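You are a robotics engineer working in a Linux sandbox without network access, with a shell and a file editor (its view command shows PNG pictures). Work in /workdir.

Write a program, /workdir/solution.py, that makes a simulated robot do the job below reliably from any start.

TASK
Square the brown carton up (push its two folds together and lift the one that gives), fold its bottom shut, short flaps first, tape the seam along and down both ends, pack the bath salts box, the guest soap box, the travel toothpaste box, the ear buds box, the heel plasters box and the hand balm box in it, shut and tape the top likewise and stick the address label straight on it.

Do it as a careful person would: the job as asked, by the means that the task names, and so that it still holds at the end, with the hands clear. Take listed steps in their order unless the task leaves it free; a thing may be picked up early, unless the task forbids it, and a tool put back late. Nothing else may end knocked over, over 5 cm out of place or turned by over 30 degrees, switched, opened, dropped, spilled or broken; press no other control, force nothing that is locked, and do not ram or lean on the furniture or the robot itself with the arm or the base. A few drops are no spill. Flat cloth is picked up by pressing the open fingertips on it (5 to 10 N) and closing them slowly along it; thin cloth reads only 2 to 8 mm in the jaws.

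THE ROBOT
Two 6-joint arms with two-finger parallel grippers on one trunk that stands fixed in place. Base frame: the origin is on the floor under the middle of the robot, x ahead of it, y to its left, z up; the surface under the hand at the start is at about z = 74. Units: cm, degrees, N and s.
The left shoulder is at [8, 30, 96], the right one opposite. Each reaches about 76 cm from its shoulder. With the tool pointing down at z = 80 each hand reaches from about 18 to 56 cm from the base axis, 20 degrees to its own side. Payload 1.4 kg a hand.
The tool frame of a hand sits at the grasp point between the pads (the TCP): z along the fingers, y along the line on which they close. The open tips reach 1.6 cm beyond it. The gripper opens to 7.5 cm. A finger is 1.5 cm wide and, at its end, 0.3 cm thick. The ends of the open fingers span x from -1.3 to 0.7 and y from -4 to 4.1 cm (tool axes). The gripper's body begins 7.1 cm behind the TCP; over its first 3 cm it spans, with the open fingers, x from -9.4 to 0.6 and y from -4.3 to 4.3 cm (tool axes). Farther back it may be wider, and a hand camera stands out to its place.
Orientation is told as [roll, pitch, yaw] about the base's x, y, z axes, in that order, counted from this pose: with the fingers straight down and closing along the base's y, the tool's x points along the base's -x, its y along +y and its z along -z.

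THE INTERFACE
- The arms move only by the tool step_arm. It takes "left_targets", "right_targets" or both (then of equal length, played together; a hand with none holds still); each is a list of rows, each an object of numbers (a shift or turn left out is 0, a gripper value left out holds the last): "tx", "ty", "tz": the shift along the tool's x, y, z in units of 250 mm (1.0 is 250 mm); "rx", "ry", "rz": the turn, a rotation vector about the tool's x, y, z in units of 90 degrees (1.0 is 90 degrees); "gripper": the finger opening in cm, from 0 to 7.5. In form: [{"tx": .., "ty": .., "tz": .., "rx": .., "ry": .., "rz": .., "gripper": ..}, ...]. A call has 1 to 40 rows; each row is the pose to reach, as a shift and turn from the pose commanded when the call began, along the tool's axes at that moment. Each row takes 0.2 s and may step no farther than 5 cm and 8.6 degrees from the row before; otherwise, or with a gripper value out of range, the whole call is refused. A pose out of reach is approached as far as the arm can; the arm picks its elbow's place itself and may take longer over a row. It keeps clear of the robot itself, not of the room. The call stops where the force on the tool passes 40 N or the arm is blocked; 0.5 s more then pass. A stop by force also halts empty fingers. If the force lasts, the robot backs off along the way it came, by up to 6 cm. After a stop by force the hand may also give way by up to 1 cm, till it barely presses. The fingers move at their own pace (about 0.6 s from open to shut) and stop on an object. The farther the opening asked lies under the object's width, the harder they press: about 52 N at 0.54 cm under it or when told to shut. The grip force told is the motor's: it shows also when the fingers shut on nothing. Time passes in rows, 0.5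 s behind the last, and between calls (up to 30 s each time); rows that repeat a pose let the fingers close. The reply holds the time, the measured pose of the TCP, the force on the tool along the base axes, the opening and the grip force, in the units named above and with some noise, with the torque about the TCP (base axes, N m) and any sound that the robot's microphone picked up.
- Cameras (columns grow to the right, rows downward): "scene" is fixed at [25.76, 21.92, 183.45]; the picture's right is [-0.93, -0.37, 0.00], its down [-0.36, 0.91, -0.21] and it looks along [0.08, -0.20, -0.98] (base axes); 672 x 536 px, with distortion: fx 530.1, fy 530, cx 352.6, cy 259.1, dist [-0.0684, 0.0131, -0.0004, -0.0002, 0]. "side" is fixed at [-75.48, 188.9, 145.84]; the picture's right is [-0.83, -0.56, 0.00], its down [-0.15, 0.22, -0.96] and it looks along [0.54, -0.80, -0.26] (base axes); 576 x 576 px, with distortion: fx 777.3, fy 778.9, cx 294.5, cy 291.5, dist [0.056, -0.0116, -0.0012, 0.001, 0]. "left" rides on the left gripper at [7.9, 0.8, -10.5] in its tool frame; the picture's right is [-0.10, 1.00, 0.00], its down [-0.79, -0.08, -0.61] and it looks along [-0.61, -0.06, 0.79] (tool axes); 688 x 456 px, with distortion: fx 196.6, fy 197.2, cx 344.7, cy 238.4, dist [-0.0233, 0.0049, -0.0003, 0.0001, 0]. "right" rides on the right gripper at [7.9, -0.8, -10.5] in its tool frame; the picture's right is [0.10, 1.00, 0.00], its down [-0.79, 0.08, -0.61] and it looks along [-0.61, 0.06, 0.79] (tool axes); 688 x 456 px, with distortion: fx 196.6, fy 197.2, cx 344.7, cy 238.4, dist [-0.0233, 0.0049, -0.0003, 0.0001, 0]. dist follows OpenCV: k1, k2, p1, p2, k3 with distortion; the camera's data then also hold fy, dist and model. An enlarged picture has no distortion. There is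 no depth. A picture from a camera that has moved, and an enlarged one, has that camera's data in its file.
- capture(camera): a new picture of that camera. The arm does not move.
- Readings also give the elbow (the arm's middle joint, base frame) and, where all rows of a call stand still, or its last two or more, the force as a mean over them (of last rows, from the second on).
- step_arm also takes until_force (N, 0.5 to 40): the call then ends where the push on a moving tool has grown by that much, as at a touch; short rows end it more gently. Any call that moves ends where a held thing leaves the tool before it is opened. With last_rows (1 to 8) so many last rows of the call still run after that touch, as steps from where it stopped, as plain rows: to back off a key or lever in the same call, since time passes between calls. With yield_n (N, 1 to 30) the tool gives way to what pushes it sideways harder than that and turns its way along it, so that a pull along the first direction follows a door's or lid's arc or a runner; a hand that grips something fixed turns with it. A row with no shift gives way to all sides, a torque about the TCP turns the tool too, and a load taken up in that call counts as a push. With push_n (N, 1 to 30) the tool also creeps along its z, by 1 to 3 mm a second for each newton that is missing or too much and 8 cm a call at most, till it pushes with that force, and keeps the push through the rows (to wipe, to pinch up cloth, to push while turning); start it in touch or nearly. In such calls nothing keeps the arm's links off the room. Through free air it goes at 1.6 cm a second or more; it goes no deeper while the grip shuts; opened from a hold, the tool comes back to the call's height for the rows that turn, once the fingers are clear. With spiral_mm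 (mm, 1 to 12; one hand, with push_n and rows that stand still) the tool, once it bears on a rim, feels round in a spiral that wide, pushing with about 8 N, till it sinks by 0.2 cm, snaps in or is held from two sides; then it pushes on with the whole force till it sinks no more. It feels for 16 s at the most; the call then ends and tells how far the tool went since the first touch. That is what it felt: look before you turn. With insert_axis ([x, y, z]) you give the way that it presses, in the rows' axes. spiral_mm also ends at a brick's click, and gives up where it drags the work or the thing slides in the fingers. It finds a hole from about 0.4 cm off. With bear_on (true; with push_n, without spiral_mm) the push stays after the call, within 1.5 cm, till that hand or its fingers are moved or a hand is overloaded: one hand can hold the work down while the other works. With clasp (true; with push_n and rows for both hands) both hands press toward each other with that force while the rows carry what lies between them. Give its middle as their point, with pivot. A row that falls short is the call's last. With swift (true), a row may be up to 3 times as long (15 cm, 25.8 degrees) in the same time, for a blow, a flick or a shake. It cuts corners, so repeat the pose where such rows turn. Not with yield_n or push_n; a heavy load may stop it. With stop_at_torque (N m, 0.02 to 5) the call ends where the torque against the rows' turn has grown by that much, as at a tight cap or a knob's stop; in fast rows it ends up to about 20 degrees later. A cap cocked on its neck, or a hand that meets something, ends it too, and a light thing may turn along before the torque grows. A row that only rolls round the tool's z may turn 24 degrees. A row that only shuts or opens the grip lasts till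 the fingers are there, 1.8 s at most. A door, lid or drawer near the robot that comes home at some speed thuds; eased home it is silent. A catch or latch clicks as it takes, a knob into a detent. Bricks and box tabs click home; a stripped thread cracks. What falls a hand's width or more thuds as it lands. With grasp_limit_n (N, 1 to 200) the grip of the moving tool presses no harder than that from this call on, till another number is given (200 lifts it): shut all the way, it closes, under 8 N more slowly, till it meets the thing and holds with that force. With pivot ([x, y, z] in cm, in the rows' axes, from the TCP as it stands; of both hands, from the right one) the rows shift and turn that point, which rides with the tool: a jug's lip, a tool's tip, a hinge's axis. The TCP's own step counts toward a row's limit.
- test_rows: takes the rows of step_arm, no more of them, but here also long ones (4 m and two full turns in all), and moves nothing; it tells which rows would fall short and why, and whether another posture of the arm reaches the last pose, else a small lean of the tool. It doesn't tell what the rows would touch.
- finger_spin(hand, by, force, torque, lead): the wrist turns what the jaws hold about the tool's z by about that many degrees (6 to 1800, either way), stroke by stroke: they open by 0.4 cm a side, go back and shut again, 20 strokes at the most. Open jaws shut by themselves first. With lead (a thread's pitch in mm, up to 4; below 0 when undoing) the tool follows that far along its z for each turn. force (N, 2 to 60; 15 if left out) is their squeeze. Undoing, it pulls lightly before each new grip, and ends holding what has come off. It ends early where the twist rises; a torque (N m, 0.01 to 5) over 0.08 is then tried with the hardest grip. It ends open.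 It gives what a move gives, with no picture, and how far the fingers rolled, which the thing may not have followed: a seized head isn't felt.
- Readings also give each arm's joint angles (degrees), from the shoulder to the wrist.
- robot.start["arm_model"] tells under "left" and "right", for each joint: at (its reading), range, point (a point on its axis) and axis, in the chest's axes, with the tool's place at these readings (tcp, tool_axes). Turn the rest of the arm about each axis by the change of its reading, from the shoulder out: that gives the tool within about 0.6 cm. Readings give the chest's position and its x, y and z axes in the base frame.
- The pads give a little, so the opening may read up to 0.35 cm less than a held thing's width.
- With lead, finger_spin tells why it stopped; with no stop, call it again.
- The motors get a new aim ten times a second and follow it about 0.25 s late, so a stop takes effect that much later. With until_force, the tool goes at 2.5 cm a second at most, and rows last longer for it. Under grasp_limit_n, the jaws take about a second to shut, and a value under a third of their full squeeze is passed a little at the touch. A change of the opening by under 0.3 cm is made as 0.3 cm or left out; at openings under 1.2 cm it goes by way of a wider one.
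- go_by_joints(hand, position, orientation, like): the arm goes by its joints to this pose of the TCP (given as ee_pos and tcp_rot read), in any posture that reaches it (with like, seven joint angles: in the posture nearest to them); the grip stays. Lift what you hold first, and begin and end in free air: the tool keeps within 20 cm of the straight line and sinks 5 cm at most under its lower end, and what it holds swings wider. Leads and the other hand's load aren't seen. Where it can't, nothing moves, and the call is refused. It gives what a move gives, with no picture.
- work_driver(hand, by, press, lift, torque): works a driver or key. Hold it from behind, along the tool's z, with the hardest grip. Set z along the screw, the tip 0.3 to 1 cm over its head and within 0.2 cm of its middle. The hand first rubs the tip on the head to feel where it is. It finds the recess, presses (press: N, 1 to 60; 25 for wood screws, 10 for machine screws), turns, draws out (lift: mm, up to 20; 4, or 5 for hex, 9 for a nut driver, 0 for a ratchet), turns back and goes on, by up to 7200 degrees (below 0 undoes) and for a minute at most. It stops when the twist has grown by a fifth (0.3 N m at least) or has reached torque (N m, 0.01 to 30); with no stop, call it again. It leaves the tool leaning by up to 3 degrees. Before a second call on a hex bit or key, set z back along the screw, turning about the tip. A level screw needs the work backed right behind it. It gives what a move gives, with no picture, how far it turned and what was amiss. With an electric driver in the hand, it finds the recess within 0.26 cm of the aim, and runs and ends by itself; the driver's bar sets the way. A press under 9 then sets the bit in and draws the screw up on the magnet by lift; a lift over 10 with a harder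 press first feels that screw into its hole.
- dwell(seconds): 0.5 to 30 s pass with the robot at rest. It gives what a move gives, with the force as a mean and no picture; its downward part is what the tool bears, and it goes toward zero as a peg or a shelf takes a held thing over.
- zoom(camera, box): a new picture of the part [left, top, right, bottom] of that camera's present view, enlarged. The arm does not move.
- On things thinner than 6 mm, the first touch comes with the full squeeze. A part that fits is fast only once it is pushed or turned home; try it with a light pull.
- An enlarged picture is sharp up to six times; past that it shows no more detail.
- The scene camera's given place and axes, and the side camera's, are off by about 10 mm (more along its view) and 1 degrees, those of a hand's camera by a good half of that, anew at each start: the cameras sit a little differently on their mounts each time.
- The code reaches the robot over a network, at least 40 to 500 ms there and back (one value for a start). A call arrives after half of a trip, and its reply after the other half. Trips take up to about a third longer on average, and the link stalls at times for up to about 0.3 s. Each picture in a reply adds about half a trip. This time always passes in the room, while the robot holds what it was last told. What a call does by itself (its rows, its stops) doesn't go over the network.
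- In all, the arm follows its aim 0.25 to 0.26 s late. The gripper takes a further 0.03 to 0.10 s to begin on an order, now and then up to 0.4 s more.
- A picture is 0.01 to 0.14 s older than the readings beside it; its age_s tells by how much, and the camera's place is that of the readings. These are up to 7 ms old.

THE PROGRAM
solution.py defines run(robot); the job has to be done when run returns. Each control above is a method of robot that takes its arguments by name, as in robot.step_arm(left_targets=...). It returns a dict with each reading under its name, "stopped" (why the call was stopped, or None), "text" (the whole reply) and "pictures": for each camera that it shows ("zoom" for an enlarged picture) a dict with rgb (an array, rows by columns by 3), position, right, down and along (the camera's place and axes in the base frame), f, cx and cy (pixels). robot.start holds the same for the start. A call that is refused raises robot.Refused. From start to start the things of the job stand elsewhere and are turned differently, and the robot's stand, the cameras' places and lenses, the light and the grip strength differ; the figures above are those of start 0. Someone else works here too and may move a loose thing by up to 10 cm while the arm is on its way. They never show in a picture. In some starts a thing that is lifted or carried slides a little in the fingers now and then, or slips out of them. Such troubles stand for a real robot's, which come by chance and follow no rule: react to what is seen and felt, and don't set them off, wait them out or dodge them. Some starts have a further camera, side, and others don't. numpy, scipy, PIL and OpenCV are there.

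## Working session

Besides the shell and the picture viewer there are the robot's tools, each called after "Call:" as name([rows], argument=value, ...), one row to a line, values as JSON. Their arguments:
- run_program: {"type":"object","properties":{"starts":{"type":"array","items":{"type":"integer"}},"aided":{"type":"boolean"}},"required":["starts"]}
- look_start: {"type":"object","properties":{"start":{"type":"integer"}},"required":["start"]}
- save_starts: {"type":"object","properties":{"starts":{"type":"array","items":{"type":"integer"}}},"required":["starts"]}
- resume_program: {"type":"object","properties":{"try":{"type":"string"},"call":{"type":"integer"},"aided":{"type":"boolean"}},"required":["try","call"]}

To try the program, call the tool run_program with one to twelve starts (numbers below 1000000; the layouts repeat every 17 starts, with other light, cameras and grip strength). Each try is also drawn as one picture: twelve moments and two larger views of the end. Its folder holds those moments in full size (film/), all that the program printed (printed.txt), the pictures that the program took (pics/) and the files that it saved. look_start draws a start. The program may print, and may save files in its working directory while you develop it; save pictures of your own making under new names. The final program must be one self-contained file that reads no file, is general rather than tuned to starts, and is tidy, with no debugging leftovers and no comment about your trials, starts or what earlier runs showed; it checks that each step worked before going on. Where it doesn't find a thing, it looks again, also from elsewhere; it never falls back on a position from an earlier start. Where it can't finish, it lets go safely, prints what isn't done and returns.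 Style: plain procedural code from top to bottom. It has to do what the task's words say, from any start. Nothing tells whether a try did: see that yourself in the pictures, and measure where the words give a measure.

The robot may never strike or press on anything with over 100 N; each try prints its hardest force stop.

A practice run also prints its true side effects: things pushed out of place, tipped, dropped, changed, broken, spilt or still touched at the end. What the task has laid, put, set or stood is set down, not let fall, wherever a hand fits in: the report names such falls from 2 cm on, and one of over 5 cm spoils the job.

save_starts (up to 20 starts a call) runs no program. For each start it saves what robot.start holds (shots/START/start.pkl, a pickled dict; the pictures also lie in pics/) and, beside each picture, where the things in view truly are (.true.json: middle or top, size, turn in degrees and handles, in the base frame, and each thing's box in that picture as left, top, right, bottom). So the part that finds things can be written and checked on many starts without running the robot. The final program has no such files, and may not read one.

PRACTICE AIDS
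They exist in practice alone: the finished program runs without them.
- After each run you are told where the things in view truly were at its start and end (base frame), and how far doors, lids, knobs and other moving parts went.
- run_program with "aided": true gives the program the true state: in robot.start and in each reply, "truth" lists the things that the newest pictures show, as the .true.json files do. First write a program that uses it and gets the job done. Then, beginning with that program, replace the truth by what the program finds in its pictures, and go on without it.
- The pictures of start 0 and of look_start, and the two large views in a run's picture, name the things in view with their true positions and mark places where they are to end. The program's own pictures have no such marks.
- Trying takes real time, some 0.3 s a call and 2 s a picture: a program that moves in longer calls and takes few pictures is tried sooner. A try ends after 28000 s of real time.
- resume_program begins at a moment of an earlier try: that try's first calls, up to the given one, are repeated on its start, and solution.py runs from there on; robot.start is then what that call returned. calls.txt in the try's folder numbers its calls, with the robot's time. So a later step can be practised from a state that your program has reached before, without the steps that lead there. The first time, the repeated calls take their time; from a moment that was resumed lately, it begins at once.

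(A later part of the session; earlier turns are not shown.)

```bash
cd /workdir; for d in runs/131_*; do echo $d $(ls $d | wc -l); done; cat src/dev.py; df -h . | tail -1; nproc; free -g
```

```text
runs/131_start106 0
runs/131_start134 0
runs/131_start135 0
runs/131_start136 0
runs/131_start149 0
runs/131_start150 0
runs/131_start205 0
runs/131_start208 0
runs/131_start209 0
runs/131_start212 0
runs/131_start213 0
runs/131_start214 0


# ---------------------------------------------------------------- DEV harness
import pickle, os, traceback, time
from PIL import Image
np.set_printoptions(precision=2, suppress=True, linewidth=200, legacy="1.25")
cs = cos_sin


class Counter:
    def __init__(self, robot, n=0):
        self._r = robot; self.n = n; self.start = robot.start; self.Refused = robot.Refused
        self.truth = {}; self.union = {}
        self._t(robot.start)

    def _t(self, r):
        if r.get("truth"):
            self.truth = {k: t for k, t in self.truth.items() if "now" not in t}
        for t in r.get("truth") or []:
            self.truth[t["name"]] = self.union[t["name"]] = t

    def __getattr__(self, name):
        f = getattr(self._r, name)
        def call(**k):
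            try:
                r = f(**k)
            finally:
                self.n += 1
            self._t(r)
            for key in r:
                if "sound" in key or "heard" in key: print(f"  [call {self.n} {key}: {r[key]}]")
            if r.get("stopped"):
                print(f"  [call {self.n} {name}: {r['stopped'][:70]} F {r.get('left_ft_force')} {r.get('right_ft_force')}]")
            for l in r.get("text", "").split("\n"):
                if name != "test_rows" and any(w in l for w in ("short", "clear of", "reach")): print(f"  [call {self.n} text: {l[:250]}]")
            return r
        return call


def checkpoint(name):
    d = {k: v for k, v in S.__dict__.items() if k != "robot"}
    d["now"] = {k: v for k, v in S.now.items() if k not in ("pictures", "truth")}
    d.pop("debug", None)
    if "wide" in d: d["wide"] = {k: dict(p, rgb=np.zeros(p["rgb"].shape[:2] + (0,), np.uint8)) for k, p in S.wide.items()}
    pickle.dump((S.robot.n, d), open(f"ck_{name}.pkl", "wb"))
    print(f"== checkpoint {name} at call {S.robot.n} t={S.now['clock']}")


def dev_begin(robot, resume=None):
    if resume:
        n, d = pickle.loads(resume)
        S.__dict__.update(d)
        S.robot = Counter(robot, n)
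        for k in ('carried', 'pose', 'blocks', 'flaps', 'held', 'grip'): S.__dict__.setdefault(k, {})
        S.sounds = []; S.__dict__.setdefault('unsure', set()); S.__dict__.setdefault('packed', set()); S.__dict__.setdefault('awkward', set())
        S.__dict__.setdefault('lead', {h: np.zeros(6) for h in HANDS})
        S.load = {h: l for h, l in S.__dict__.get('load', {}).items() if l[0]}
    else:
        begin(Counter(robot)); S.flaps = {}


def show(tag="", hands=HANDS):
    for h in hands:
        p, R = where(h); a = aimed(h)
        print(f"{S.robot.n} {tag} {h[0]} tip={(p + R @ TIP).round(1)} lag={(a[0] - p).round(1)} F={force(h).round(0)} gap={gap(h)}".replace("  ", " "))


def project_dev(pic, P):
    A = np.array([pic["right"], pic["down"], pic["along"]])
    c = (np.atleast_2d(P) - pic["position"]) @ A.T
    x = c[:, :2] / c[:, 2:]
    if "dist" in pic:
        r2 = (x ** 2).sum(1, keepdims=True)
        x = x * (1 + pic["dist"][0] * r2 + pic["dist"][1] * r2 ** 2)
    return x * pic["f"] + [pic["cx"], pic["cy"]]


def snap(name, centre=None, size=40, cams=("scene", "side")):
    """Save enlarged pictures round a point."""
    ims = []
    for cam in cams:
        if cam in ("left", "right"):
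            ims.append(S.robot.capture(camera=cam)["pictures"][cam]["rgb"]); continue
        if cam not in S.cams:
            continue
        c = S.cams[cam]
        u = project_dev(c, centre)[0]
        w = size / np.linalg.norm(np.array(centre) - c["position"]) * c["f"] / 2
        H, W = c["shape"]
        u = np.clip(u, [w, w * 0.8], [W - w, H - w * 0.8])
        box = [int(max(0, u[0] - w)), int(max(0, u[1] - w * 0.8)), int(min(W, u[0] + w)), int(min(H, u[1] + w * 0.8))]
        ims.append(S.robot.zoom(camera=cam, box=box)["pictures"]["zoom"]["rgb"])
    ims = [cv2.resize(i, (int(i.shape[1] * 480 / i.shape[0]), 480), interpolation=cv2.INTER_AREA) for i in ims]
    Image.fromarray(np.hstack(ims)).save(f"s_{name}.png")


def dev_cams(robot):
    S.cams = {k: dict({a: b for a, b in p.items() if a != "rgb"}, shape=p["rgb"].shape[:2]) for k, p in robot.start["pictures"].items() if k in ("scene", "side")}


def close_up(name, hand, point, size):
    """Enlarged hand camera picture round a point."""
    c = S.robot.capture(camera=hand)["pictures"][hand]
    u = project_dev(c, point)[0]
    w = size / np.linalg.norm(np.array(point) - c["position"]) * c["f"] / 2
    H, W = c["rgb"].shape[:2]
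    box = [int(max(0, u[0] - w)), int(max(0, u[1] - w * 0.75)), int(min(W, u[0] + w)), int(min(H, u[1] + w * 0.75))]
    try:
        z = S.robot.zoom(camera=hand, box=box)["pictures"]["zoom"]
    except Exception as e:
        print("zoom failed", box, e); z = c
    Image.fromarray(z["rgb"]).save(f"s_{name}.png")
    return z


def theta(T):
    for k, t in T.items():
        if k.endswith("left wall") or k.endswith("right wall"): return t["now"]
        if k.endswith("back wall"): return round(180 - t["now"], 1)


def desc(hand, P):
    z = P[1][:, 2]
    return f"(hd {heading_of(z):.0f} lean {np.degrees(np.arccos(-z[2])):.0f} q {joints_at(hand, P)[3:].round(0)})"


def peek(name, hand, eye, target, size):
    """dev: hand camera close-up from a place"""
    cam = vec(7.9, 0.8 * SIDE[hand], -10.5)
    R = ORIENTATIONS[ORIENTATIONS @ unit(vec(0.05, 0, 1)) @ unit(target - eye) > 0.96]
    poses = eye - R @ cam, R
    m = margin(hand, poses, riding(hand), room(), body_balls(other(hand), where(other(hand)), riding(other(hand))))
    k = m.argmax(); print('peek', name, m[k].round(1))
    if m[k] > 0.3:
        go(hand, pick(poses, k)); close_up(name, hand, target, size)


NAMES = {'brown carton': 'carton', 'red tape gun': 'gun', 'address label': 'label', 'packing leaflet': 'leaflet'}


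def errors(T=None, only=None):
    out = []
    for k, t in (T or S.robot.truth).items():
        n = NAMES.get(k, k)
        if n not in THINGS or only and n not in only: continue
        if n not in S.pose: out.append(n[:5] + ' MISSING'); continue
        p, R = S.pose[n]
        if n == 'carton': p = point_of((p, R), wall_frame('front', S.shear)[0])
        e = p - t['centre']; out.append(f"{n[:5]} {e[0]:.1f},{e[1]:.1f},{wrap(heading_of(R[:,0])-t['yaw'],180 if 'box' in n else 360):.0f}")
    return '|'.join(sorted(out))


_make_view = make_view
REC = []


def make_view(camera, picture):
    """dev: keep every picture for offline work"""
    if REC is not None and hasattr(S.robot, 'n'):
        REC.append(dict(camera=camera, n=S.robot.n, pic=dict(picture, rgb=cv2.imencode('.png', picture['rgb'])[1]), now={k: v for k, v in S.now.items() if k not in ('pictures', 'truth', 'text')}))
    return _make_view(camera, picture)


def force(hand):
    return np.array(S.now[hand + "_ft_force"], float)


def dbg(*a):
    if not getattr(S, 'quiet', 0) and a != (None,):
        print(getattr(getattr(S, 'robot', None), 'n', ''), *[round(float(x), 1) if isinstance(x, (float, np.floating)) or isinstance(x, np.ndarray) and x.ndim == 0 else x.round(1) if isinstance(x, np.ndarray) else x for x in a])


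CHEAT = set()


def flap_text(T):
    return " ".join("".join(w[0] for w in k.split()[2:4]) + f"={t['now']:.0f}" for k, t in sorted(T.items()) if 'now' in t and 'flap' in k and abs(t['now']) > 0.7)


def fl(tag=''):
    T = S.robot.truth; c = T.get('brown carton', {})
    return f"{tag} th={theta(T)} {flap_text(T)} {c.get('centre')} {c.get('yaw')} {c.get('tilt')}"


def carton_truth(T):
    A = []; B = []; th = theta(T) or S.shear; flaps = {}
    if 'brown carton' in T: A.append(wall_frame('front', th)[0]); B.append(T['brown carton']['centre'])
    for w in SHORT_FACES + LONG_FACES:
        if f'brown carton {w} wall' in T: A.append(wall_frame(w, th)[0]); B.append(T[f'brown carton {w} wall']['centre'])
        for e in ENDS:
            t = T.get(f'brown carton {w} {e} flap')
            if t: A.append(flap_frame(w, e, 0, th)[0]); B.append(t['pivot']); flaps[w, e] = t['now']
    if 'brown carton inside' in T: A.append(wall_frame('front', th)[0] + vec(0, -7.675, -4.5)); B.append(T['brown carton inside']['top'])
    A = np.array(A); B = np.array(B)
    if len(A) < 3 or np.linalg.svd(A - A.mean(0))[1][1] < 2:
        return None
    R = Rotation.align_vectors(B - B.mean(0), A - A.mean(0))[0].as_matrix()
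    return (B.mean(0) - R @ A.mean(0), R), th, flaps


def carton_error(true, pose=None, shear=None, flaps=None):
    if not true: return 'no truth'
    (O, R), th, fa = true
    pose = pose or S.pose['carton']; shear = shear or S.shear; flaps = S.flaps if flaps is None else flaps
    e = pose[0] - O
    return (f"({e[0]:.1f},{e[1]:.1f},{e[2]:.1f}) hd {wrap(heading_of(pose[1][:, 0]) - heading_of(R[:, 0])):.1f} sh {shear - th:.0f} " +
            " ".join(k[0][0] + k[1][0] + f"{flaps.get(k, 0) - a:+.0f}" for k, a in sorted(fa.items()) if abs(flaps.get(k, 0) - a) > 3))


def state_copy():
    import copy
    d = {k: v for k, v in S.__dict__.items() if k not in ("robot", "now", "wide")}
    return copy.deepcopy(d)


def dump(name, **more):
    pickle.dump(dict(rec=REC[:], truth=dict(S.robot.union), **more), open(f'rec_{S.robot.n:04d}_{name}.pkl', 'wb')); REC.clear()


_track, _relocate, _look_in_hand = track, relocate, look_in_hand


def track(*flaps, **k):
    if not hasattr(S.robot, 'union'): return _track(*flaps, **k)
    S.robot.union = {}; REC.clear(); prior = state_copy(); result = None
    try:
        result = _track(*flaps, **k)
    except Trouble:
        if 'carton' not in CHEAT: raise
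    finally:
        true = carton_truth(S.robot.union)
        dump('track', prior=prior, flaps=flaps)
    if true:
        (O, R), th, fa = true
        print(f"{S.robot.n} TRACK true {O.round(1)} hd {heading_of(R[:, 0]):.0f} up {R[2].round(2)} th {th:.0f} {flap_text(S.robot.union)} | prior {carton_error(true, prior['pose'].get('carton'), prior['shear'], prior['flaps'])} | seen {carton_error(true)} {result and np.round(result, 2)}")
        if 'carton' in CHEAT:
            S.flaps.update(fa); note_carton((O, R), th)
    else:
        print(S.robot.n, 'TRACK no truth', result, fl())
    return result


def relocate(name):
    if name == 'carton' or not hasattr(S.robot, 'union'): return _relocate(name)
    S.robot.union = {}; REC.clear(); prior = state_copy()
    result = _relocate(name)
    print(S.robot.n, 'SEEN', errors(S.robot.union, [name]), 'moved', norm(S.pose[name][0] - prior['pose'].get(name, S.pose[name])[0]).round(1))
    dump('relocate', prior=prior, thing=name)
    return result


def look_in_hand(hand, *a):
    S.robot.union = {}; REC.clear(); prior = state_copy(); name = S.held[hand]
    _look_in_hand(hand, *a)
    t = {NAMES.get(k, k): t for k, t in S.robot.union.items()}.get(name)
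    at = lambda grip: compose(where(hand), invert(grip))
    if t: print(S.robot.n, 'INHAND', name, 'prior', (at(prior['grip'][hand])[0] - t['centre']).round(1), 'seen', (at(S.grip[hand])[0] - t['centre']).round(1), 'turned', angle_between(prior['grip'][hand][1], S.grip[hand][1]).round(1))
    dump('hand', prior=prior, hand=hand)


def gt(tag=''):
    """roller place in seam coordinates, by the readings"""
    t = seam_direction(); o = roller_spot(0, 0); B = np.array([t, np.cross(Z, t), Z])
    G = compose(where('right'), invert(S.grip['right']))
    beta = np.degrees(np.arctan2(-G[1][:, 0] @ t, -G[1][2, 0]))
    c = S.robot.truth.get('brown carton', {})
    return f"{tag} roller {(B @ (point_of(G, ROLLER) - o)).round(1)} b={beta:.0f} C {c.get('centre')} {c.get('yaw')}"


def held_text(drift):
    if 'carton' in S.pose: snap(f'{S.robot.n:04d}', S.pose['carton'][0], 30, ('scene', 'left'))
    across = outward(faces_for_hands(LONG_FACES)["left"]); y = where('left')[1][:, 1]
    return f"HELD {fl()} drift {drift:.1f} z {falls_short('left')[2]:.1f} roll {7.8 * y[2] * np.sign(y @ across):.2f}"


def contents(only=None):
    D = invert(deck()); out = []
    for n in [only] if only else BOX_SIZES:
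        t = (S.robot.truth if only else S.robot.union).get(n)
        if t and norm(point_of(D, np.array(t['centre']))) < 14: out.append(f"{n[:5]} {(point_of(D, np.array(t['centre'])) - point_of(D, slot_pose(n)[0])).round(1)} {wrap(t['yaw'] - heading_of(slot_pose(n)[1][:, 0]), 180):.0f} {t.get('tilt')}")
    return 'in: ' + ' | '.join(out)


def trouble_text(e):
    return 'TROUBLE ' + repr(e) + ' @ ' + ' > '.join(f'{f.name}:{f.lineno}' for f in traceback.extract_tb(e.__traceback__)[1:]) + ' ' + fl()


def keep(name, views):
    for v in views: Image.fromarray(np.clip(v.rgb - 8, 0, 255).astype(np.uint8)).save(f's_{S.robot.n:04d}_{name}.png')


def record(tag, name):
    S.robot.union = {}; REC.clear(); views_of(name); dump(tag, prior=state_copy(), thing=name)


def run_steps(until=None):
    """dev: the steps one after the other, with a checkpoint after each"""
    if 'step' not in S.__dict__:
        begin_seeing(); S.step = 0
    while S.step < (until or len(STEPS)):
        what, step, *args = STEPS[S.step]
        t = time.process_time()
        if not attempt(step, *args):
            say('GAVE UP', what); return
        if S.step == 0: print(errors()); REC.clear()
        S.step += 1
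        print(f'DONE {what} cpu {time.process_time() - t:.0f}', end=' '); checkpoint(f'{S.step:02d}')
    snap('9999', S.pose['carton'][0], 34, ('scene',))
    say('ALL DONE')


say = print


def print(*a, **k):
    with open('log.txt', 'a') as f: say(*a, **k, file=f) if 'file' not in k else say(*a, **k)
    if a and str(a[0]).startswith('Trouble'): say(S.robot.n, STEPS[S.step][0], *a)


def inspect_ends(tag=''):
    c, t = S.pose['carton'][0], seam_direction()
    snap(tag + '0', c, 34, ('scene',))
    for hand, sign in (('right', -1), ('left', 1)):
        wall = c + sign * LONG * t
        pose = viewpoint(hand, wall + vec(*grid((0,), (0,), (-4, 4))), sign * t)
        go(hand, pose); close_up(tag + hand, hand, wall, 18); stand_by(hand)
/dev/vda        252G   12G   70G  15% /
2
               total        used        free      shared  buff/cache   available
Mem:               3           0           3           0           0           3
Swap:              0           0           0
```

```bash
cd /workdir; cat src/pack.py
```

```text
# ---------------------------------------------------------------- moving and packing the boxes

# Each box's slot, in the order of packing: x, y, the box that lies under it, its turn and the height of its release.
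# Tall boxes stay near the middle, clear of the short flaps as these swing in.
SLOTS = {"heel plasters box": (7.0, 3.5, None, 0, 1.2), "travel toothpaste box": (-4.8, -3.1, None, 0, 0.6),
         "guest soap box": (6.5, -2.3, None, 0, 1.1), "bath salts box": (-1.1, 3.5, None, 0, 1.2),
         "hand balm box": (-0.2, -4.3, "travel toothpaste box", 0, 0.6), "ear buds box": (-0.5, 2.9, "bath salts box", 90, 1.2)}
FLOOR, BOX_SQUEEZE = -4.5, 18


def box_size(name):
    return np.array(BOX_SIZES[name])


def box_block(name, pose):
    return block(pose[0], box_size(name) / 2, pose[1])


def box_balls(name):
    """Balls along a box's edges, in its own frame."""
    half = box_size(name) / 2 - 0.3
    steps = vec(*grid(np.linspace(-1, 1, 7), (-1, 0, 1), (-1, 1)))
    return np.array([(*(step * half), 0.3) for step in steps if (abs(step) == 1).sum() > 1])


def box_grips(name):
    """Ways to hold a box from above, in its own frame: anywhere along it, leaning, and across either side that fits."""
    length, width, height = box_size(name)
    place, lean, yaw = grid(np.linspace(-1, 1, 7), range(-72, 73, 6), range(0, 360, 180 if length > 6 else 90))
    R = aim(yaw, lean)
    tip = toward(yaw) * (place * (np.where(yaw % 180, width, length) / 2 - 1.5))[:, None] + (height / 2 - 1.4) * Z
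    return tip - R @ TIP, R


def grip_width(name, grip):
    return abs(grip[1][..., 1]) @ box_size(name)


def swayed(pose, grips, yaws, tilts):
    """The box's poses when it is turned a little about the grip, as the jaws will set it straight, and what that costs."""
    yaw, tilt = grid(yaws, tilts)
    across = axes_of(np.cross(grips[1][:, :, 1], Z), grips[1][:, :, 1], Z)[:, None]
    R = across @ turn(Z, yaw) @ turn(X, tilt) @ transposed(across)
    pivot = point_of(grips, TIP)[:, None] * (1, 1, 0)
    return compose(pose, (pivot - apply(R, pivot), R)), abs(yaw) / 45 + abs(tilt) / 25


def best_of_each(poses, scores):
    chosen = np.arange(len(scores)), scores.argmax(1)
    return pick(poses, chosen), scores[chosen]


def away_from(hand, place):
    return unit((place - arm_base(hand)) * (1, 1, 0))


def table_options(hand, name, pose, grips, yaws=(0,), tilts=(0,), without=()):
    """For each grip the hand's best pose at a box on the table, and its score."""
    boxes, cost = swayed(pose, grips, yaws, tilts)
    poses = compose(boxes, (grips[0][:, None], grips[1][:, None]))
    local = hand_balls(7.5)
    margins = np.minimum.reduce([margin(hand, poses, local, room(name, *without)[1:]), slack(hand, shifted(poses, 4 * Z)) / 6 + 0.5,
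                                 slack(hand, shifted(poses, away_from(hand, pose[0]))) / 6 + 0.5])
    fine = margins > -1
    balls = moved(local, pick(poses, fine))
    margins[fine] = np.minimum.reduce([margins[fine], 0.8 + clearance(balls, [TABLE_TOP]),
                                       1.0 + 2 * clearance(balls, [box_block(name, pose)])])
    # Where the jaws meet the box askew, both have to land well short of its ends.
    seen = compose(invert(pose), poses)
    skew = np.minimum(abs(seen[1][..., :2, 1]).min(-1), 0.7)
    lengthwise = abs(np.cross(grips[1][:, :, 1], Z))
    to_end = (lengthwise * (box_size(name) / 2 - abs(point_of(grips, TIP)))).sum(-1)[:, None]
    short = 1.4 + grip_width(name, grips)[:, None] / 2 * skew / np.sqrt(1 - skew ** 2) - to_end
    return best_of_each(poses, np.minimum(margins, 1.5) - cost - 4 * np.maximum(short, 0))


def deck():
    """The open carton's frame for packing: at its floor, x to the robot's right."""
    along = -seam_direction()
    return S.pose["carton"][0] + FLOOR * Z, axes_of(along, np.cross(Z, along), Z)


def slot_pose(name):
    x, y, under, yaw, _ = SLOTS[name]
    z = box_size(under)[2] if under else 0.0
    return compose(deck(), (vec(x, y, z + box_size(name)[2] / 2), turn(Z, yaw)))


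def shaft(*without):
    """The room's blocks, with the open carton's walls made thick outward and as high as its flaps."""
    rim = HIGH + FLAP - FLOOR
    walls = [block(side * (inner + 1.2) + rim / 2 * Z, (LONG + WIDE - inner + 1) * (1 - abs(side) - Z) + 1.2 * abs(side) + rim / 2 * Z)
             for axis, inner in ((X, LONG - WALL), (Y, WIDE - WALL)) for side in (axis, -axis)]
    return room("walls", *without) + blocks_at(deck(), walls)


def slot_options(name, grips):
    """For each grip the right hand's best pose to let go of a box in its slot, and its score."""
    boxes, cost = swayed(shifted(slot_pose(name), SLOTS[name][-1] * Z), grips, (0,), range(-24, 25, 3))
    poses = compose(boxes, (grips[0][:, None], grips[1][:, None]))
    margins = np.minimum(margin("right", poses, hand_balls(grip_width(name, grips).max() + 0.7), shaft(name)),
                         slack("right", shifted(poses, 5 * Z)) / 6 + 0.5)
    off_centre = norm(point_of(grips, TIP)[:, None, :2])
    return best_of_each(poses, np.minimum(margins, 1.5) - 0.2 * cost - 0.3 * np.maximum(off_centre - 1.6, 0) - 0.04 * off_centre)


def take_box(hand, name, pose, grip):
    fingers(**{hand: 7.5})
    go(hand, shifted(pose, 4 * Z))
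    pose = compose(seen_from(hand, name), pose)
    S.awkward.add(name)
    move(**{hand: [shifted(pose, 3 * Z), pose]}, step=1.0, hold=1)
    require(norm(falls_short(hand)) < 1.5, f"the hand does not get at the {name}")
    fingers(7, **{hand: 0}, grasp_limit_n=BOX_SQUEEZE)
    dbg('gap', gap(hand), grip_width(name, grip), falls_short(hand))
    require(-0.9 < gap(hand) - grip_width(name, grip) < 1.2, f"the fingers missed the {name}")
    S.awkward.discard(name)
    take_up(hand, name, grip, box_balls(name))
    S.taken_at = pose
    lift(4 * Z, hand, step=1.0)


def ease_of_taking(name, pose, *without):
    return max(table_options(hand, name, pose, box_grips(name), (0, -24, 24), (0, -12, 12), without)[1].max() for hand in HANDS)


def plan_pulls(name):
    """Ways to swing a box round by hooking the fingers over a side near one end: their worth, the ease of taking it
    then, the hand, its poses and the box's last pose."""
    start, (length, width, height), plans = S.pose[name], box_size(name), []
    lever, obstacles = length / 2 - 1.7, room(name, *CARTON_PARTS * int(S.shear < 55))[1:]
    lean, skew, roll = grid(range(0, 61, 6), range(-30, 31, 15), range(0, 360, 30))
    for hand, end, side in itertools.product(HANDS, (1, -1), (1, -1)):
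        R = aim(90 * side + skew, lean, roll)
        hooks = vec(end * lever, side * (width / 2 + 0.5), height / 2) - R[:, :, 2] / R[:, 2:, 2] - R @ TIP, R
        poses = compose(start, hooks)
        first = np.minimum.reduce([margin(hand, poses, hand_balls(0), room(name)),
                                   slack(hand, shifted(poses, away_from(hand, start[0]))) / 6 + 0.5,
                                   1 + 5 * clearance(moved(hand_balls(0, -2.0), poses), [box_block(name, start)])])
        for swing in (25, 40, 55) if first.max() > 0.2 else ():
            pivot, turns = -end * (length ** 2 + width ** 2) / 14 / lever * X, turn(Z, -end * side * np.linspace(0, swing, 4))
            boxes = compose(start, (pivot - turns @ pivot, turns))
            target = pick(boxes, -1)
            margins = np.minimum(first, margin(hand, compose(target, hooks), hand_balls(0), room(name)))
            scores = 2 * np.minimum(margins, 1.2) - abs(skew) / 60 - lean / 100
            if margins.max() > 0.2 and clearance(moved(box_balls(name), target), obstacles) > 0.5:
                ease = ease_of_taking(name, target)
                plans.append((scores.max() + 2 * ease - swing / 150, ease, hand, compose(boxes, pick(hooks, scores.argmax())), target))
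    return plans


def pull_round(name, hand, poses, target):
    dbg('pull', name, hand, desc(hand, pick(poses, 0)), desc(hand, pick(poses, -1)), target[0], heading_of(target[1][:, 0]))
    fingers(**{hand: 0})
    go(hand, shifted(pick(poses, 0), 4 * Z))
    path = list(zip(*compose(seen_from(hand, name), poses)))
    move(**{hand: [shifted(path[0], 3 * Z), *path, shifted(path[-1], 4 * Z)]}, step=0.7, swing=4.0)
    note(name, target)
    stand_by(hand)
    track()
    relocate(name)
    S.awkward.discard(name)


def make_takeable(name):
    relocate(name)
    for _ in range(3):
        ease = -9.0 if name in S.awkward else ease_of_taking(name, S.pose[name])
        plans = [plan for plan in plan_pulls(name) if plan[1] > ease + 0.3] if ease < 0.6 else []
        if not plans:
            return
        pull_round(name, *max(plans, key=lambda plan: plan[0])[2:])


def plan_shifts(name, targets):
    """Ways to take a box to one of some places on the table: their worth and least score, the hand, grip, poses and target."""
    grips, plans = box_grips(name), []
    for hand in HANDS:
        takes, scores = table_options(hand, name, S.pose[name], grips, (0, -12, 12, -24, 24), (0, -12, 12, -24, 24))
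        best = np.argsort(0.1 * norm(grips[0][:, :2]) - scores)[:100]
        taking = scores[best] + 2 * np.minimum(scores[best], 0) - 0.1 * norm(grips[0][best, :2])
        for (target, worth), half_turn in itertools.product(targets if scores.max() > -1.5 else (), (0, 180)):
            target = target[0], target[1] @ turn(Z, half_turn)
            sets, also = table_options(hand, name, target, pick(grips, best))
            total = taking + worth + 0.3 * also + 3 * np.minimum(also, 0.5)
            k = total.argmax()
            plans.append((total[k], min(scores[best[k]], also[k]), hand, pick(grips, best[k]), pick(takes, best[k]), pick(sets, k), target))
    return plans


def set_box_down(hand, pose, target):
    go(hand, shifted(pose, 3 * Z))
    move(**{hand: [with_tip(pose, -1.5 * Z)]}, step=0.8, hold=1)
    let_go(hand, target, 7.5)
    lift(4 * Z, hand)
    stand_by(hand)


def shift_box(name, plans):
    hand, grip, taking, setting, target = max(plans, key=lambda plan: plan[0])[2:]
    dbg('shift', name, hand, np.array(max(plans, key=lambda plan: plan[0])[:2]), desc(hand, taking), desc(hand, setting), target[0])
    take_box(hand, name, taking, grip)
    set_box_down(hand, setting, target)
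    relocate(name)


def lying(name, x, y, yaw):
    return vec(x, y, TABLE + box_size(name)[2] / 2), turn(Z, yaw)


def plan_packing(name, pose, grips, releases, scores):
    """The grip and the poses with which the right hand best takes a box from a pose to its slot, and what that loses."""
    plans = []
    for half_turn in (0, 180):
        takes, also = table_options("right", name, (pose[0], pose[1] @ turn(Z, half_turn)), grips)
        total = 3 * (scores - scores.max()) + np.minimum(also - 1.0, 0) + 1.0
        k = total.argmax()
        plans.append((total[k], pick(grips, k), pick(takes, k), pick(releases, k)))
    return max(plans, key=lambda plan: plan[0])


def slot_choices(name):
    grips = box_grips(name)
    releases, scores = slot_options(name, grips)
    best = np.argsort(-scores)[:30]
    return pick(grips, best), pick(releases, best), scores[best]


def staging_places(name, choices):
    places = [lying(name, *place) for place in zip(*grid((40, 44, 48), (3, 7, 11), range(0, 180, 20)))]
    places = [place for place in places if clearance(moved(box_balls(name), place), room(name)[1:]) > 1.5]
    return [(place, plan_packing(name, place, *choices)[0]) for place in places]


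def go_down(way):
    """Lower the right hand along a way; where it is caught on a rim, come down once more beside that line."""
    move(right=way, step=1.0, swing=4.0, hold=1)
    for nudge in np.outer((1.0, -1.0), deck()[1][:, 0]):
        if falls_short("right")[2] < -1.4:
            dbg('caught', falls_short("right"))
            move(right=way[:-8:-1] + [shifted(pose, nudge) for pose in way[-7:-1]] + way[-1:], step=1.0, swing=4.0, hold=1)
    require(falls_short("right")[2] > -3.0, "the hand is caught on the carton's rim")


def put_in_slot(name, release):
    """Lower the box that the right hand holds into its slot, also if it has slid in the fingers."""
    rim, planned = S.pose["carton"][0][2] + HIGH + FLAP, S.grip["right"]
    way_in = way_out("right", release, riding("right"), shaft(), Z, lambda pose: pose[0][2] > rim + 8)
    go("right", way_in[-1])
    look_in_hand("right")
    grip = S.grip["right"]
    slid = max(norm(grip[0] - planned[0]), angle_between(grip[1], planned[1]) / 10)
    if slid > 0.7:
        # Where the hand has no room to make up for all of that, the box may land a little beside its place.
        options = [between(grip, planned, min(excused / slid, 1))[:2] for excused in (0, 0.6, 1.3)]
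        releases, scores = slot_options(name, [np.array(part) for part in zip(*options)])
        k = np.argmax(np.minimum(scores, -0.6) - (0, 0.05, 0.1))
        dbg('slid', grip[0] - planned[0], angle_between(grip[1], planned[1]), scores, k)
        require(scores[k] > -0.9, f"the {name} has slid in the fingers")
        release = pick(releases, k)
        way_in = way_out("right", release, riding("right"), shaft(), Z, lambda pose: pose[0][2] > rim + 8)
    go_down(way_in[::-1])
    dbg(contents(name), 'hand off', where('right')[0] - release[0])
    opening = gap("right") + 0.8
    let_go("right", slot_pose(name), opening)
    S.packed.add(name)
    dbg(contents(name))
    move(right=way_out("right", release, hand_balls(opening), shaft(name), Z, lambda pose: pose[0][2] > rim + 3)[1:], step=1.5)


def seen_inside(name, pose, size, least):
    """Whether a box's colours cover a share of a block's top in the open carton, as far as the camera overhead can look in."""
    view = shoot("scene", surroundings("carton"))[0]
    top = point_of(pose, vec(*np.meshgrid(*2 * [np.linspace(-0.4, 0.4, 15)]), 0.5) * size)
    eye, rim = view_pose(view)[0], S.pose["carton"][0][2] + HIGH + FLAP
    at_rim = point_of(invert(S.pose["carton"]), top + (eye - top) * (rim - top[..., 2:]) / (eye[2] - top[..., 2:]))
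    coloured, in_sight = colour_votes([view], top, THINGS[name].colours)[(abs(at_rim[..., :2]) < (LONG - 1, WIDE - 1)).all(-1)].sum(0)
    dbg('inside', name, 100 * coloured / (in_sight + 0.001), in_sight)
    return coloured >= least * in_sight


def pack_box(name):
    lost = name == S.on_the_way and name not in S.pose and not S.held
    if lost and seen_inside(name, deck(), vec(2 * LONG, 2 * WIDE, 8), 0.04):
        S.packed.add(name)
        print(f"The {name} has fallen into the carton.")
        return
    if name not in S.packed:
        make_takeable(name)
        choices = slot_choices(name)
        if plan_packing(name, S.pose[name], *choices)[0] < 0.5:
            plans = plan_shifts(name, staging_places(name, choices))
            require(plans, f"no hand reaches the {name}")
            shift_box(name, plans)
        score, grip, taking, release = plan_packing(name, S.pose[name], *choices)
        dbg('pack', name, score, choices[2][0], grip[0], desc('right', taking), desc('right', release))
        take_box("right", name, taking, grip)
        S.on_the_way = name
        put_in_slot(name, release)
    look_at_flaps(SHORT_FACES, "top")
    dbg(contents())
    if not seen_inside(name, slot_pose(name), box_size(name), 0.2):
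        forget(name)
        if find(name, shoot("scene")):
            S.packed.discard(name)
            raise Trouble(f"the {name} lies outside the carton")
        note(name, slot_pose(name))


def work_area():
    """Blocks over the places that the carton, the gun and the hands will need."""
    area = [block((49, -8, TABLE), (17, 19, 6)), block((48, -9, TABLE), (26, 8, 6), turn(Z, -29)),
            block(PACKING_SPOT[0], (15, 12, 6), turn(Z, PACKING_SPOT[1])), block((44, 7, TABLE), (10, 10, 6))]
    for place, heading in way_to_squaring_place(3) if S.shear < 55 else ():
        area += [block(place + 7.5 * toward(heading), half, turn(Z, heading)) for half in ((19.5, 13.2, 6), (24.5, 8, 6))]
    return area


def stays_in_reach(name, pose):
    """Whether a hand can take a box from this pose once the carton stands open for packing."""
    carton, shut = standing(*PACKING_SPOT[0][:2], PACKING_SPOT[1], "top"), {(face, "bottom"): 90.0 for face in SHORT_FACES + LONG_FACES}
    return supposing(carton, lambda: ease_of_taking(name, pose), shut) > 0.45


def free_places(name):
    """Poses for a box beside the work, where the table is seen to be bare, and what each is worth."""
    view, found = shoot("scene")[0], []
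    for x, y in zip(*grid(range(20, 70, 4), range(-60, 61, 4))):
        hand = "left" if y > 0 else "right"
        pose = lying(name, x, y, heading_of(vec(x, y, 0) - arm_base(hand)))
        balls = moved(box_balls(name), pose)
        bare = colour_votes([view], vec(*np.meshgrid(x + np.arange(-4, 5), y + np.arange(-4, 5)), TABLE), "table")[..., 0].mean()
        free = min(clearance(balls, room(name)[1:]) - 2, clearance(balls, work_area()))
        if free > 0.5 and bare > 0.7 and x > S.near_edge + 2:
            found.append((pose, min(free, 3) / 3 - norm(pose[0] - S.pose[name][0]) / 50 - abs(norm(pose[0] - arm_base(hand)) - 48) / 30))
    return sorted(found, key=lambda one: -one[1])


def move_aside(name):
    make_takeable(name)
    places = free_places(name)
    sides = [[place for place in places if place[0][0][1] * side > 0][:6] for side in SIDE.values()]
    places = [place for place in sides[0] + sides[1] if stays_in_reach(name, place[0])]
    plans = [plan for plan in plan_shifts(name, places) if plan[1] > -0.5]
    dbg('aside', name, len(places), len(plans))
    if plans:
        shift_box(name, plans)


def in_the_way(name):
    """Whether a box lies in the way of the work, or would get out of reach behind it."""
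    return clearance(moved(box_balls(name), S.pose[name]), work_area()) < 0 or not stays_in_reach(name, S.pose[name])
```

```bash
cd /workdir; cat src/motion.py src/plan.py
```

```text
# ---------------------------------------------------------------- moving the arms

class State:
    """What the program knows: the robot, its last readings and what has been measured."""


S = State()


class Trouble(Exception):
    """A step did not work."""


def require(condition, complaint):
    if not condition:
        raise Trouble(complaint)


def begin(robot):
    S.robot = robot
    S.now = robot.start
    S.flaw = {hand: np.zeros(18) for hand in HANDS}
    S.sent = {hand: read_pose(hand) for hand in HANDS}
    S.lead = {hand: np.zeros(6) for hand in HANDS}
    S.unsure, S.packed, S.awkward = set(), set(), set()
    S.goal, S.load, S.held, S.grip, S.carried, S.pose, S.blocks, S.flaps = ({} for _ in range(8))
    S.shear, S.sounds, S.home, S.seen, S.on_the_way = 2.0, [], None, None, None


def other(hand):
    return HANDS[hand == "left"]


def read_pose(hand):
    return np.array(S.now[hand + "_ee_pos"], float), rpy(*S.now[hand + "_tcp_rot"])


def sag(q):
    """How far the arm's weight bends the joints beyond their readings."""
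    upper, fore, last = np.radians(np.moveaxis(np.cumsum(q[..., 1:4], -1), -1, 0))
    swing = np.radians(q[..., 4])
    return vec(0, 0.49 * np.sin(upper) + 0.37 * np.sin(fore - 0.24), 0, 0.64 * np.sin(last), 0.47 * np.cos(last) * np.sin(swing), 0)


def true_base(hand, flaw):
    """A flaw holds six joint offsets, the camera mount's shift and turn, and the arm base's; the base's told place
    makes up for most of what the offsets would shift a hand that points down."""
    return arm_base(hand) + flaw[12:15] + 0.43 * (flaw[2] + flaw[3]) * X, from_rotvec(np.radians(flaw[15:18] - 0.9 * Y))


def pose_at(hand, q, flaw=None):
    """Where the tool truly is at these joint readings."""
    flaw = S.flaw[hand] if flaw is None else flaw
    (p, R), (base, tilt) = forward(hand, q + sag(q) + flaw[:6]), true_base(hand, flaw)
    return base + (p - arm_base(hand)) @ tilt.T, tilt @ R


def joints_at(hand, pose):
    """The joint readings that put the tool truly at this pose."""
    base, tilt = true_base(hand, S.flaw[hand])
    q = inverse(hand, arm_base(hand) + (pose[0] - base) @ tilt, tilt.T @ pose[1]) - S.flaw[hand][:6]
    return q - sag(q)


def wrench(push, lever):
    return np.r_[push, np.cross(lever, push) / 100]


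def placed(point, R, offset, push=np.zeros(3)):
    """The pose that puts a point riding with the tool at a place, where it exerts a force."""
    return point - R @ offset, R, wrench(push, R @ offset)


def joints_to_send(hand, pose):
    """The joint angles to ask for a true pose; its third part, if any, is a force and torque to exert there."""
    q = joints_at(hand, pose)
    effort = pose[2] if len(pose) > 2 else np.zeros(6)
    if hand in S.load:
        weight, centre = S.load[hand]
        effort = effort + wrench(weight * Z, pose[1] @ centre)
    return q + np.degrees(jacobian(hand, q) @ effort / JOINT_STIFFNESS)


def joint_slack(q):
    """Degrees left before the nearest joint's end; below zero where a pose is out of reach."""
    return np.minimum(q - JOINT_LOW, JOINT_HIGH - q).min(-1)


def slack(hand, pose):
    return joint_slack(joints_at(hand, pose))


def where(hand):
    return pose_at(hand, inverse(hand, *read_pose(hand)))


def aimed(hand):
    return S.goal.get(hand) or pose_at(hand, inverse(hand, *S.sent[hand]))


def falls_short(hand):
    return aimed(hand)[0] - where(hand)[0]


def gap(hand):
    return S.now[hand + "_finger_gap"]


def between(a, b, t):
    """The pose a fraction t of the way from pose a to pose b."""
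    push = sum(share * pose[2] for share, pose in ((1 - t, a), (t, b)) if len(pose) > 2)
    return a[0] + t * (b[0] - a[0]), a[1] @ from_rotvec(t * rotvec(a[1].T @ b[1])), push + np.zeros(6)


def rows_between(pairs, step, swing):
    """How many rows it takes to get from the first to the second pose of all these pairs."""
    count = max(max(norm(b[0] - a[0]) / step, angle_between(a[1], b[1]) / swing) for a, b in pairs)
    return max(1, math.ceil(count - 1e-6))


def as_row(origin, pose):
    shift = origin[1].T @ (pose[0] - origin[0]) / 25.0
    spin = rotvec(origin[1].T @ pose[1]) / (math.pi / 2)
    return dict(zip(("tx", "ty", "tz", "rx", "ry", "rz"), map(float, (*shift, *spin))))


def move(left=None, right=None, step=2.0, swing=6.0, grip=None, hold=0, **options):
    """Lead the hands through lists of true poses.

    Each joint's aim runs ahead by what its friction would hold it back."""
    paths = {hand: path for hand, path in (("left", left), ("right", right)) if path}
    require(paths and all(slack(hand, pose) > -4 for hand, path in paths.items() for pose in path), "a place is out of reach")
    last = {hand: aimed(hand) for hand in paths}
    joints = {hand: joints_to_send(hand, last[hand]) for hand in paths}
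    rows = []
    for k in range(max(len(path) for path in paths.values())):
        goal = {hand: path[min(k, len(path) - 1)] for hand, path in paths.items()}
        count = rows_between([(forward(h, joints[h]), forward(h, joints_to_send(h, goal[h]))) for h in paths], step, swing)
        for i in range(count):
            rows.append({})
            for hand in paths:
                q = joints_to_send(hand, between(last[hand], goal[hand], (i + 1) / count))
                S.lead[hand] = np.clip(S.lead[hand] + 2 * (q - joints[hand]), -JOINT_LAG, JOINT_LAG)
                joints[hand], rows[-1][hand] = q, forward(hand, q + S.lead[hand])
        last = goal
    S.goal.update(last)
    play(rows + rows[-1:] * hold, grip, **options)


def play(rows, grip=None, **options):
    """Send rows of poses, as the motors read them, in as few calls as they allow."""
    hands, queue, S.sounds = list(rows[0]), [], []
    for before, row in zip([S.sent] + rows, rows):
        count = rows_between([(before[hand], row[hand]) for hand in hands], 4.8, 8.3)
        queue += [{hand: between(before[hand], row[hand], (i + 1) / count)[:2] for hand in hands} for i in range(count)]
    while queue:
        part = list(itertools.takewhile(lambda row: all(angle_between(S.sent[h][1], row[h][1]) < 150 for h in hands), queue[:40]))
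        queue = queue[len(part):]
        call = {hand + "_targets": [as_row(S.sent[hand], row[hand]) for row in part] for hand in hands}
        for hand, opening in (grip or {}).items():
            call[hand + "_targets"][0]["gripper"] = float(opening)
        S.now = S.robot.step_arm(**call, **options)
        S.sounds += re.findall(r"\w+", S.now.get("heard") or "")
        misses = [float(cm) + float(degrees) / 4 for cm, degrees in re.findall(r"short by ([\d.]+) cm and ([\d.]+) deg", S.now["text"])]
        if misses:
            S.unsure.update(hands)
        if S.now["stopped"] or max(misses, default=0) > 2.5:
            for hand in hands:
                way = [S.sent[hand]] + [row[hand] for row in part]
                S.sent[hand] = read_pose(hand) if "the measured one" in S.now["text"] else nearest_on(way, read_pose(hand))
                S.goal.pop(hand, None)
                S.unsure.add(hand)
            raise Trouble("a move was stopped")
        S.sent.update(part[-1])


def reset_aim(hand):
    """After a stop it is not known just where the motors aim; in free air, tell them anew."""
    p, R = S.sent[hand]
    angles = Rotation.from_matrix(R @ TOOL_DOWN).as_euler("xyz", degrees=True)
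    try:
        S.now = S.robot.go_by_joints(hand=hand, position=list(map(float, p)), orientation=list(map(float, angles)))
        S.unsure.discard(hand)
    except S.robot.Refused:
        pass


def nearest_on(path, pose):
    """The pose on a path that lies nearest to the given one."""
    options = [between(a, b, t)[:2] for a, b in zip(path, path[1:]) for t in np.linspace(0, 1, 11)]
    return min(options, key=lambda o: norm(o[0] - pose[0]) + 0.1 * angle_between(o[1], pose[1]))


def fingers(rows=4, **openings):
    """Open or shut the fingers; their jolt at a touch can stop the call, and then they are told once more."""
    options = {key: openings.pop(key) for key in list(openings) if key not in HANDS}
    try:
        play([{hand: S.sent[hand] for hand in openings}] * rows, openings, **options)
    except Trouble:
        play([{hand: S.sent[hand] for hand in openings}] * rows, openings, **options)


def rest(seconds=0.5):
    S.now = S.robot.dwell(seconds=seconds)


def settle(tolerance=0.15, **goals):
    """Make up for what the soft joints fall short of these poses, in free air."""
    for _ in range(3):
        paths = {}
        for hand, goal in goals.items():
            p, R = where(hand)
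            if norm(goal[0] - p) > tolerance or angle_between(goal[1], R) > 6 * tolerance:
                sent = aimed(hand)
                paths[hand] = [(sent[0] + 0.7 * (goal[0] - p), from_rotvec(0.7 * rotvec(goal[1] @ R.T)) @ sent[1])]
        if not paths:
            return
        move(**paths)


# ---------------------------------------------------------------- planning

PARK = {hand: (vec(15, 58 * SIDE[hand], 100), aim(70 * SIDE[hand], 30)) for hand in HANDS}
WATCH = np.array([40.0, 10, 112, 70, 47, -87])
JOINT_SWEEP = np.array([1.0, 1.0, 0.8, 0.45, 0.35, 0.25])


def orientations():
    """Tool axes spread evenly over all that do not point upward."""
    rings = [(heading, lean) for lean in range(0, 85, 12)
             for heading in np.linspace(0, 360, 1 + int(30 * cos_sin(lean)[1]), endpoint=False)]
    return np.array([aim(heading, lean, heading + np.arange(0, 360, 15.0)) for heading, lean in rings]).reshape(-1, 3, 3)


ORIENTATIONS = orientations()


def room(*without):
    """The blocks of everything that stands about, but for the things named."""
    return [TABLE_TOP, STAND, MAST] + [one for name, blocks in S.blocks.items() if name not in without for one in blocks]


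def riding(hand, opening=None):
    """The balls of a hand and of what it carries, in its own frame."""
    return np.vstack([hand_balls(gap(hand) if opening is None else opening), S.carried.get(hand, np.zeros((0, 4)))])


def arm_now(hand):
    return body_balls(hand, where(hand), riding(hand))


def margin(hand, pose, local, blocks, neighbour=None):
    """How much room poses leave: to the joints' ends (a cm for six degrees), to blocks and to other balls."""
    result = np.array(slack(hand, pose) / 6)
    fine = result > 0
    if fine.any():
        balls = body_balls(hand, [np.broadcast_to(pose[0], fine.shape + (3,))[fine],
                                  np.broadcast_to(pose[1], fine.shape + (3, 3))[fine]], local)
        free = clearance(balls, blocks)
        if neighbour is not None:
            free = np.minimum(free, apart(balls, neighbour) - 1.0)
        result[fine] = np.minimum(result[fine], free)
    return np.where(fine, result, result - 5)


def smoothest(hand, stages):
    """From options (poses and their margins) for each stage of a move, the series that has room and turns least."""
    cost, last, trail = None, None, []
    for poses, margins in stages:
        own = np.maximum(2.0 - margins, 0) ** 2 + 20 * np.maximum(0.3 - margins, 0)
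        kept = np.argsort(own)[:1500]
        q = joints_at(hand, pick(poses, kept))[:, 3:] / 30
        before = None
        if last is None:
            cost = own[kept]
        else:
            way = (q * q).sum(1)[:, None] + (last * last).sum(1) - 2 * q @ last.T
            total = cost + way + way ** 2
            before = total.argmin(1)
            cost = total.min(1) + own[kept]
        trail.append((kept, before))
        last = q
    k, chosen = cost.argmin(), []
    for kept, before in reversed(trail):
        chosen.insert(0, kept[k])
        k = None if before is None else before[k]
    return [pick(poses, k) for (poses, _), k in zip(stages, chosen)], min(m[k] for (_, m), k in zip(stages, chosen))


def route(a, b, clear):
    """Joint angles that lead from a to b through free air: two trees of ways grow till they meet."""
    def span(p, q):
        return abs((q - p) * JOINT_SWEEP).sum(-1)

    def steps(p, q, size=2.5):
        return np.linspace(p, q, 2 + int(span(p, q) / size))[1:]

    def grow(tree, q):
        way = tree[np.argmin(span(np.array([way[-1] for way in tree]), q))]
        line = steps(way[-1], q)
        free = np.argmin(np.r_[clear(line), False])
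        if free:
            tree.append(way + [line[-1 if free == len(line) else free * 2 // 3]])
        return free == len(line)

    def shortened(way):
        points, corners = [q for pair in zip(way, way[1:]) for q in steps(*pair, 12.0)], way[:1]
        while points:
            k = next((k for k in range(len(points) - 1, 0, -1) if clear(steps(corners[-1], points[k])).all()), 0)
            corners, points = corners + [points[k]], points[k + 1:]
        return corners

    rng, trees = np.random.default_rng(0), [[[a]], [[b]]]
    for k in range(500):
        own, opposite = trees[k % 2], trees[1 - k % 2]
        if grow(own, opposite[-1][-1]):
            return shortened(shortened(trees[1][-1] + trees[0][-1][-2::-1])[::-1])[1:]
        samples = own[rng.integers(len(own))][-1] + rng.normal(0, rng.choice((4, 10, 22)), (12, 6)) / np.sqrt(JOINT_SWEEP)
        samples = np.clip(samples, JOINT_LOW + 4, JOINT_HIGH - 4)
        for q in samples[clear(samples)][:2]:
            grow(own, q)
    return []


def go(hand, pose, without=()):
    """Go to a pose by the joints, keeping clear of the room and of the other arm."""
    require(slack(hand, pose) > -2, "a place is out of reach")
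    blocks, local = room(*without), riding(hand)
    neighbour = arm_now(other(hand))
    ends = np.array([joints_at(hand, aimed(hand)), joints_at(hand, pose)])

    def distance(q):
        balls = body_balls(hand, pose_at(hand, q), local)
        return np.minimum(clearance(balls, blocks), apart(balls, neighbour) - 1.0)

    def clear(q):
        near_ends = at_ends + 0.15 * abs((q[:, None] - ends) * JOINT_SWEEP).sum(-1)
        return (distance(q) >= np.minimum(wanted, near_ends.min(1))) & (slack(hand, pose_at(hand, q)) > least_slack)

    at_ends, least_slack = distance(ends) - 0.3, min(-3, slack(hand, pose_at(hand, ends[0])) - 1)
    for wanted in (2.0, 1.3, 0.7, 0.1):
        corners = [ends[0]] + route(*ends, clear)
        if corners[1:]:
            break
    require(corners[1:], "the arm finds no free way")
    path = [pose_at(hand, q) for a, b in zip(corners, corners[1:]) for q in np.linspace(a, b, 2 + int(abs(b - a).max() / 4))[1:]]
    move(**{hand: path[:-1] + [pose]}, step=4.0, swing=7.5)
    if hand in S.unsure:
        reset_aim(hand)


def park(*hands):
    for hand in hands:
        go(hand, PARK[hand])


def posture(hand, q):
    """A hand's pose at joint angles that are told for the left arm."""
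    return forward(hand, q * np.where(np.isin(range(6), (0, 4, 5)), SIDE[hand], 1))


def stand_by(*hands):
    """Wait beside the work, with the hand's camera on it."""
    for hand in hands:
        go(hand, posture(hand, WATCH))


def lift(by, *hands, step=2.0):
    move(**{hand: [shifted(aimed(hand)[:2], by)] for hand in hands}, step=step)


def backed_off(pose, by=4.5):
    return pose[0] - by * pose[1][..., 2], pose[1]


def way_out(hand, pose, local, blocks, way, far_enough):
    """Poses that take a hand out of a tight place, each where it has most room."""
    rng, path = np.random.default_rng(0), [pose[:2]]
    shifts, spins = np.cross(rng.normal(0, 0.45, (300, 3)), way), rng.normal(0, 0.055, (300, 3))
    while not far_enough(path[-1]) and len(path) < 30:
        options = path[-1][0] + 1.2 * way + shifts, from_rotvec(spins) @ path[-1][1]
        margins = margin(hand, options, local, blocks, arm_now(other(hand)))
        path.append(pick(options, np.argmax(np.minimum(margins, 2.5) - 0.1 * norm(shifts) - norm(spins))))
    return path


def draw_back(hand):
    """Take a hand away from whatever it may touch."""
    start, local, blocks = where(hand), riding(hand), room()

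    def free(pose):
        return norm(pose[0] - start[0]) > 3 and clearance(moved(local, pose), blocks) > 2.5

    paths = [way_out(hand, start, local, blocks, unit(up * Z - start[1][:, 2]), free)[:14] for up in (0.1, 1.0, 10.0)]
    best = max(paths, key=lambda path: sum(min(margin(hand, pose, local, blocks), 2.0) - 2.2 for pose in path))
    move(**{hand: list(itertools.takewhile(lambda pose: slack(hand, pose) > -3, best))}, step=1.2)


def first_good(options, judge, enough=1.5):
    """The first option whose margin is enough, or else the one with the best."""
    judged = []
    for option in options:
        judged.append((judge(option), option))
        if judged[-1][0] >= enough:
            break
    dbg('first_good', len(judged), max(one[0] for one in judged))
    return max(judged, key=lambda one: one[0])[1]
```

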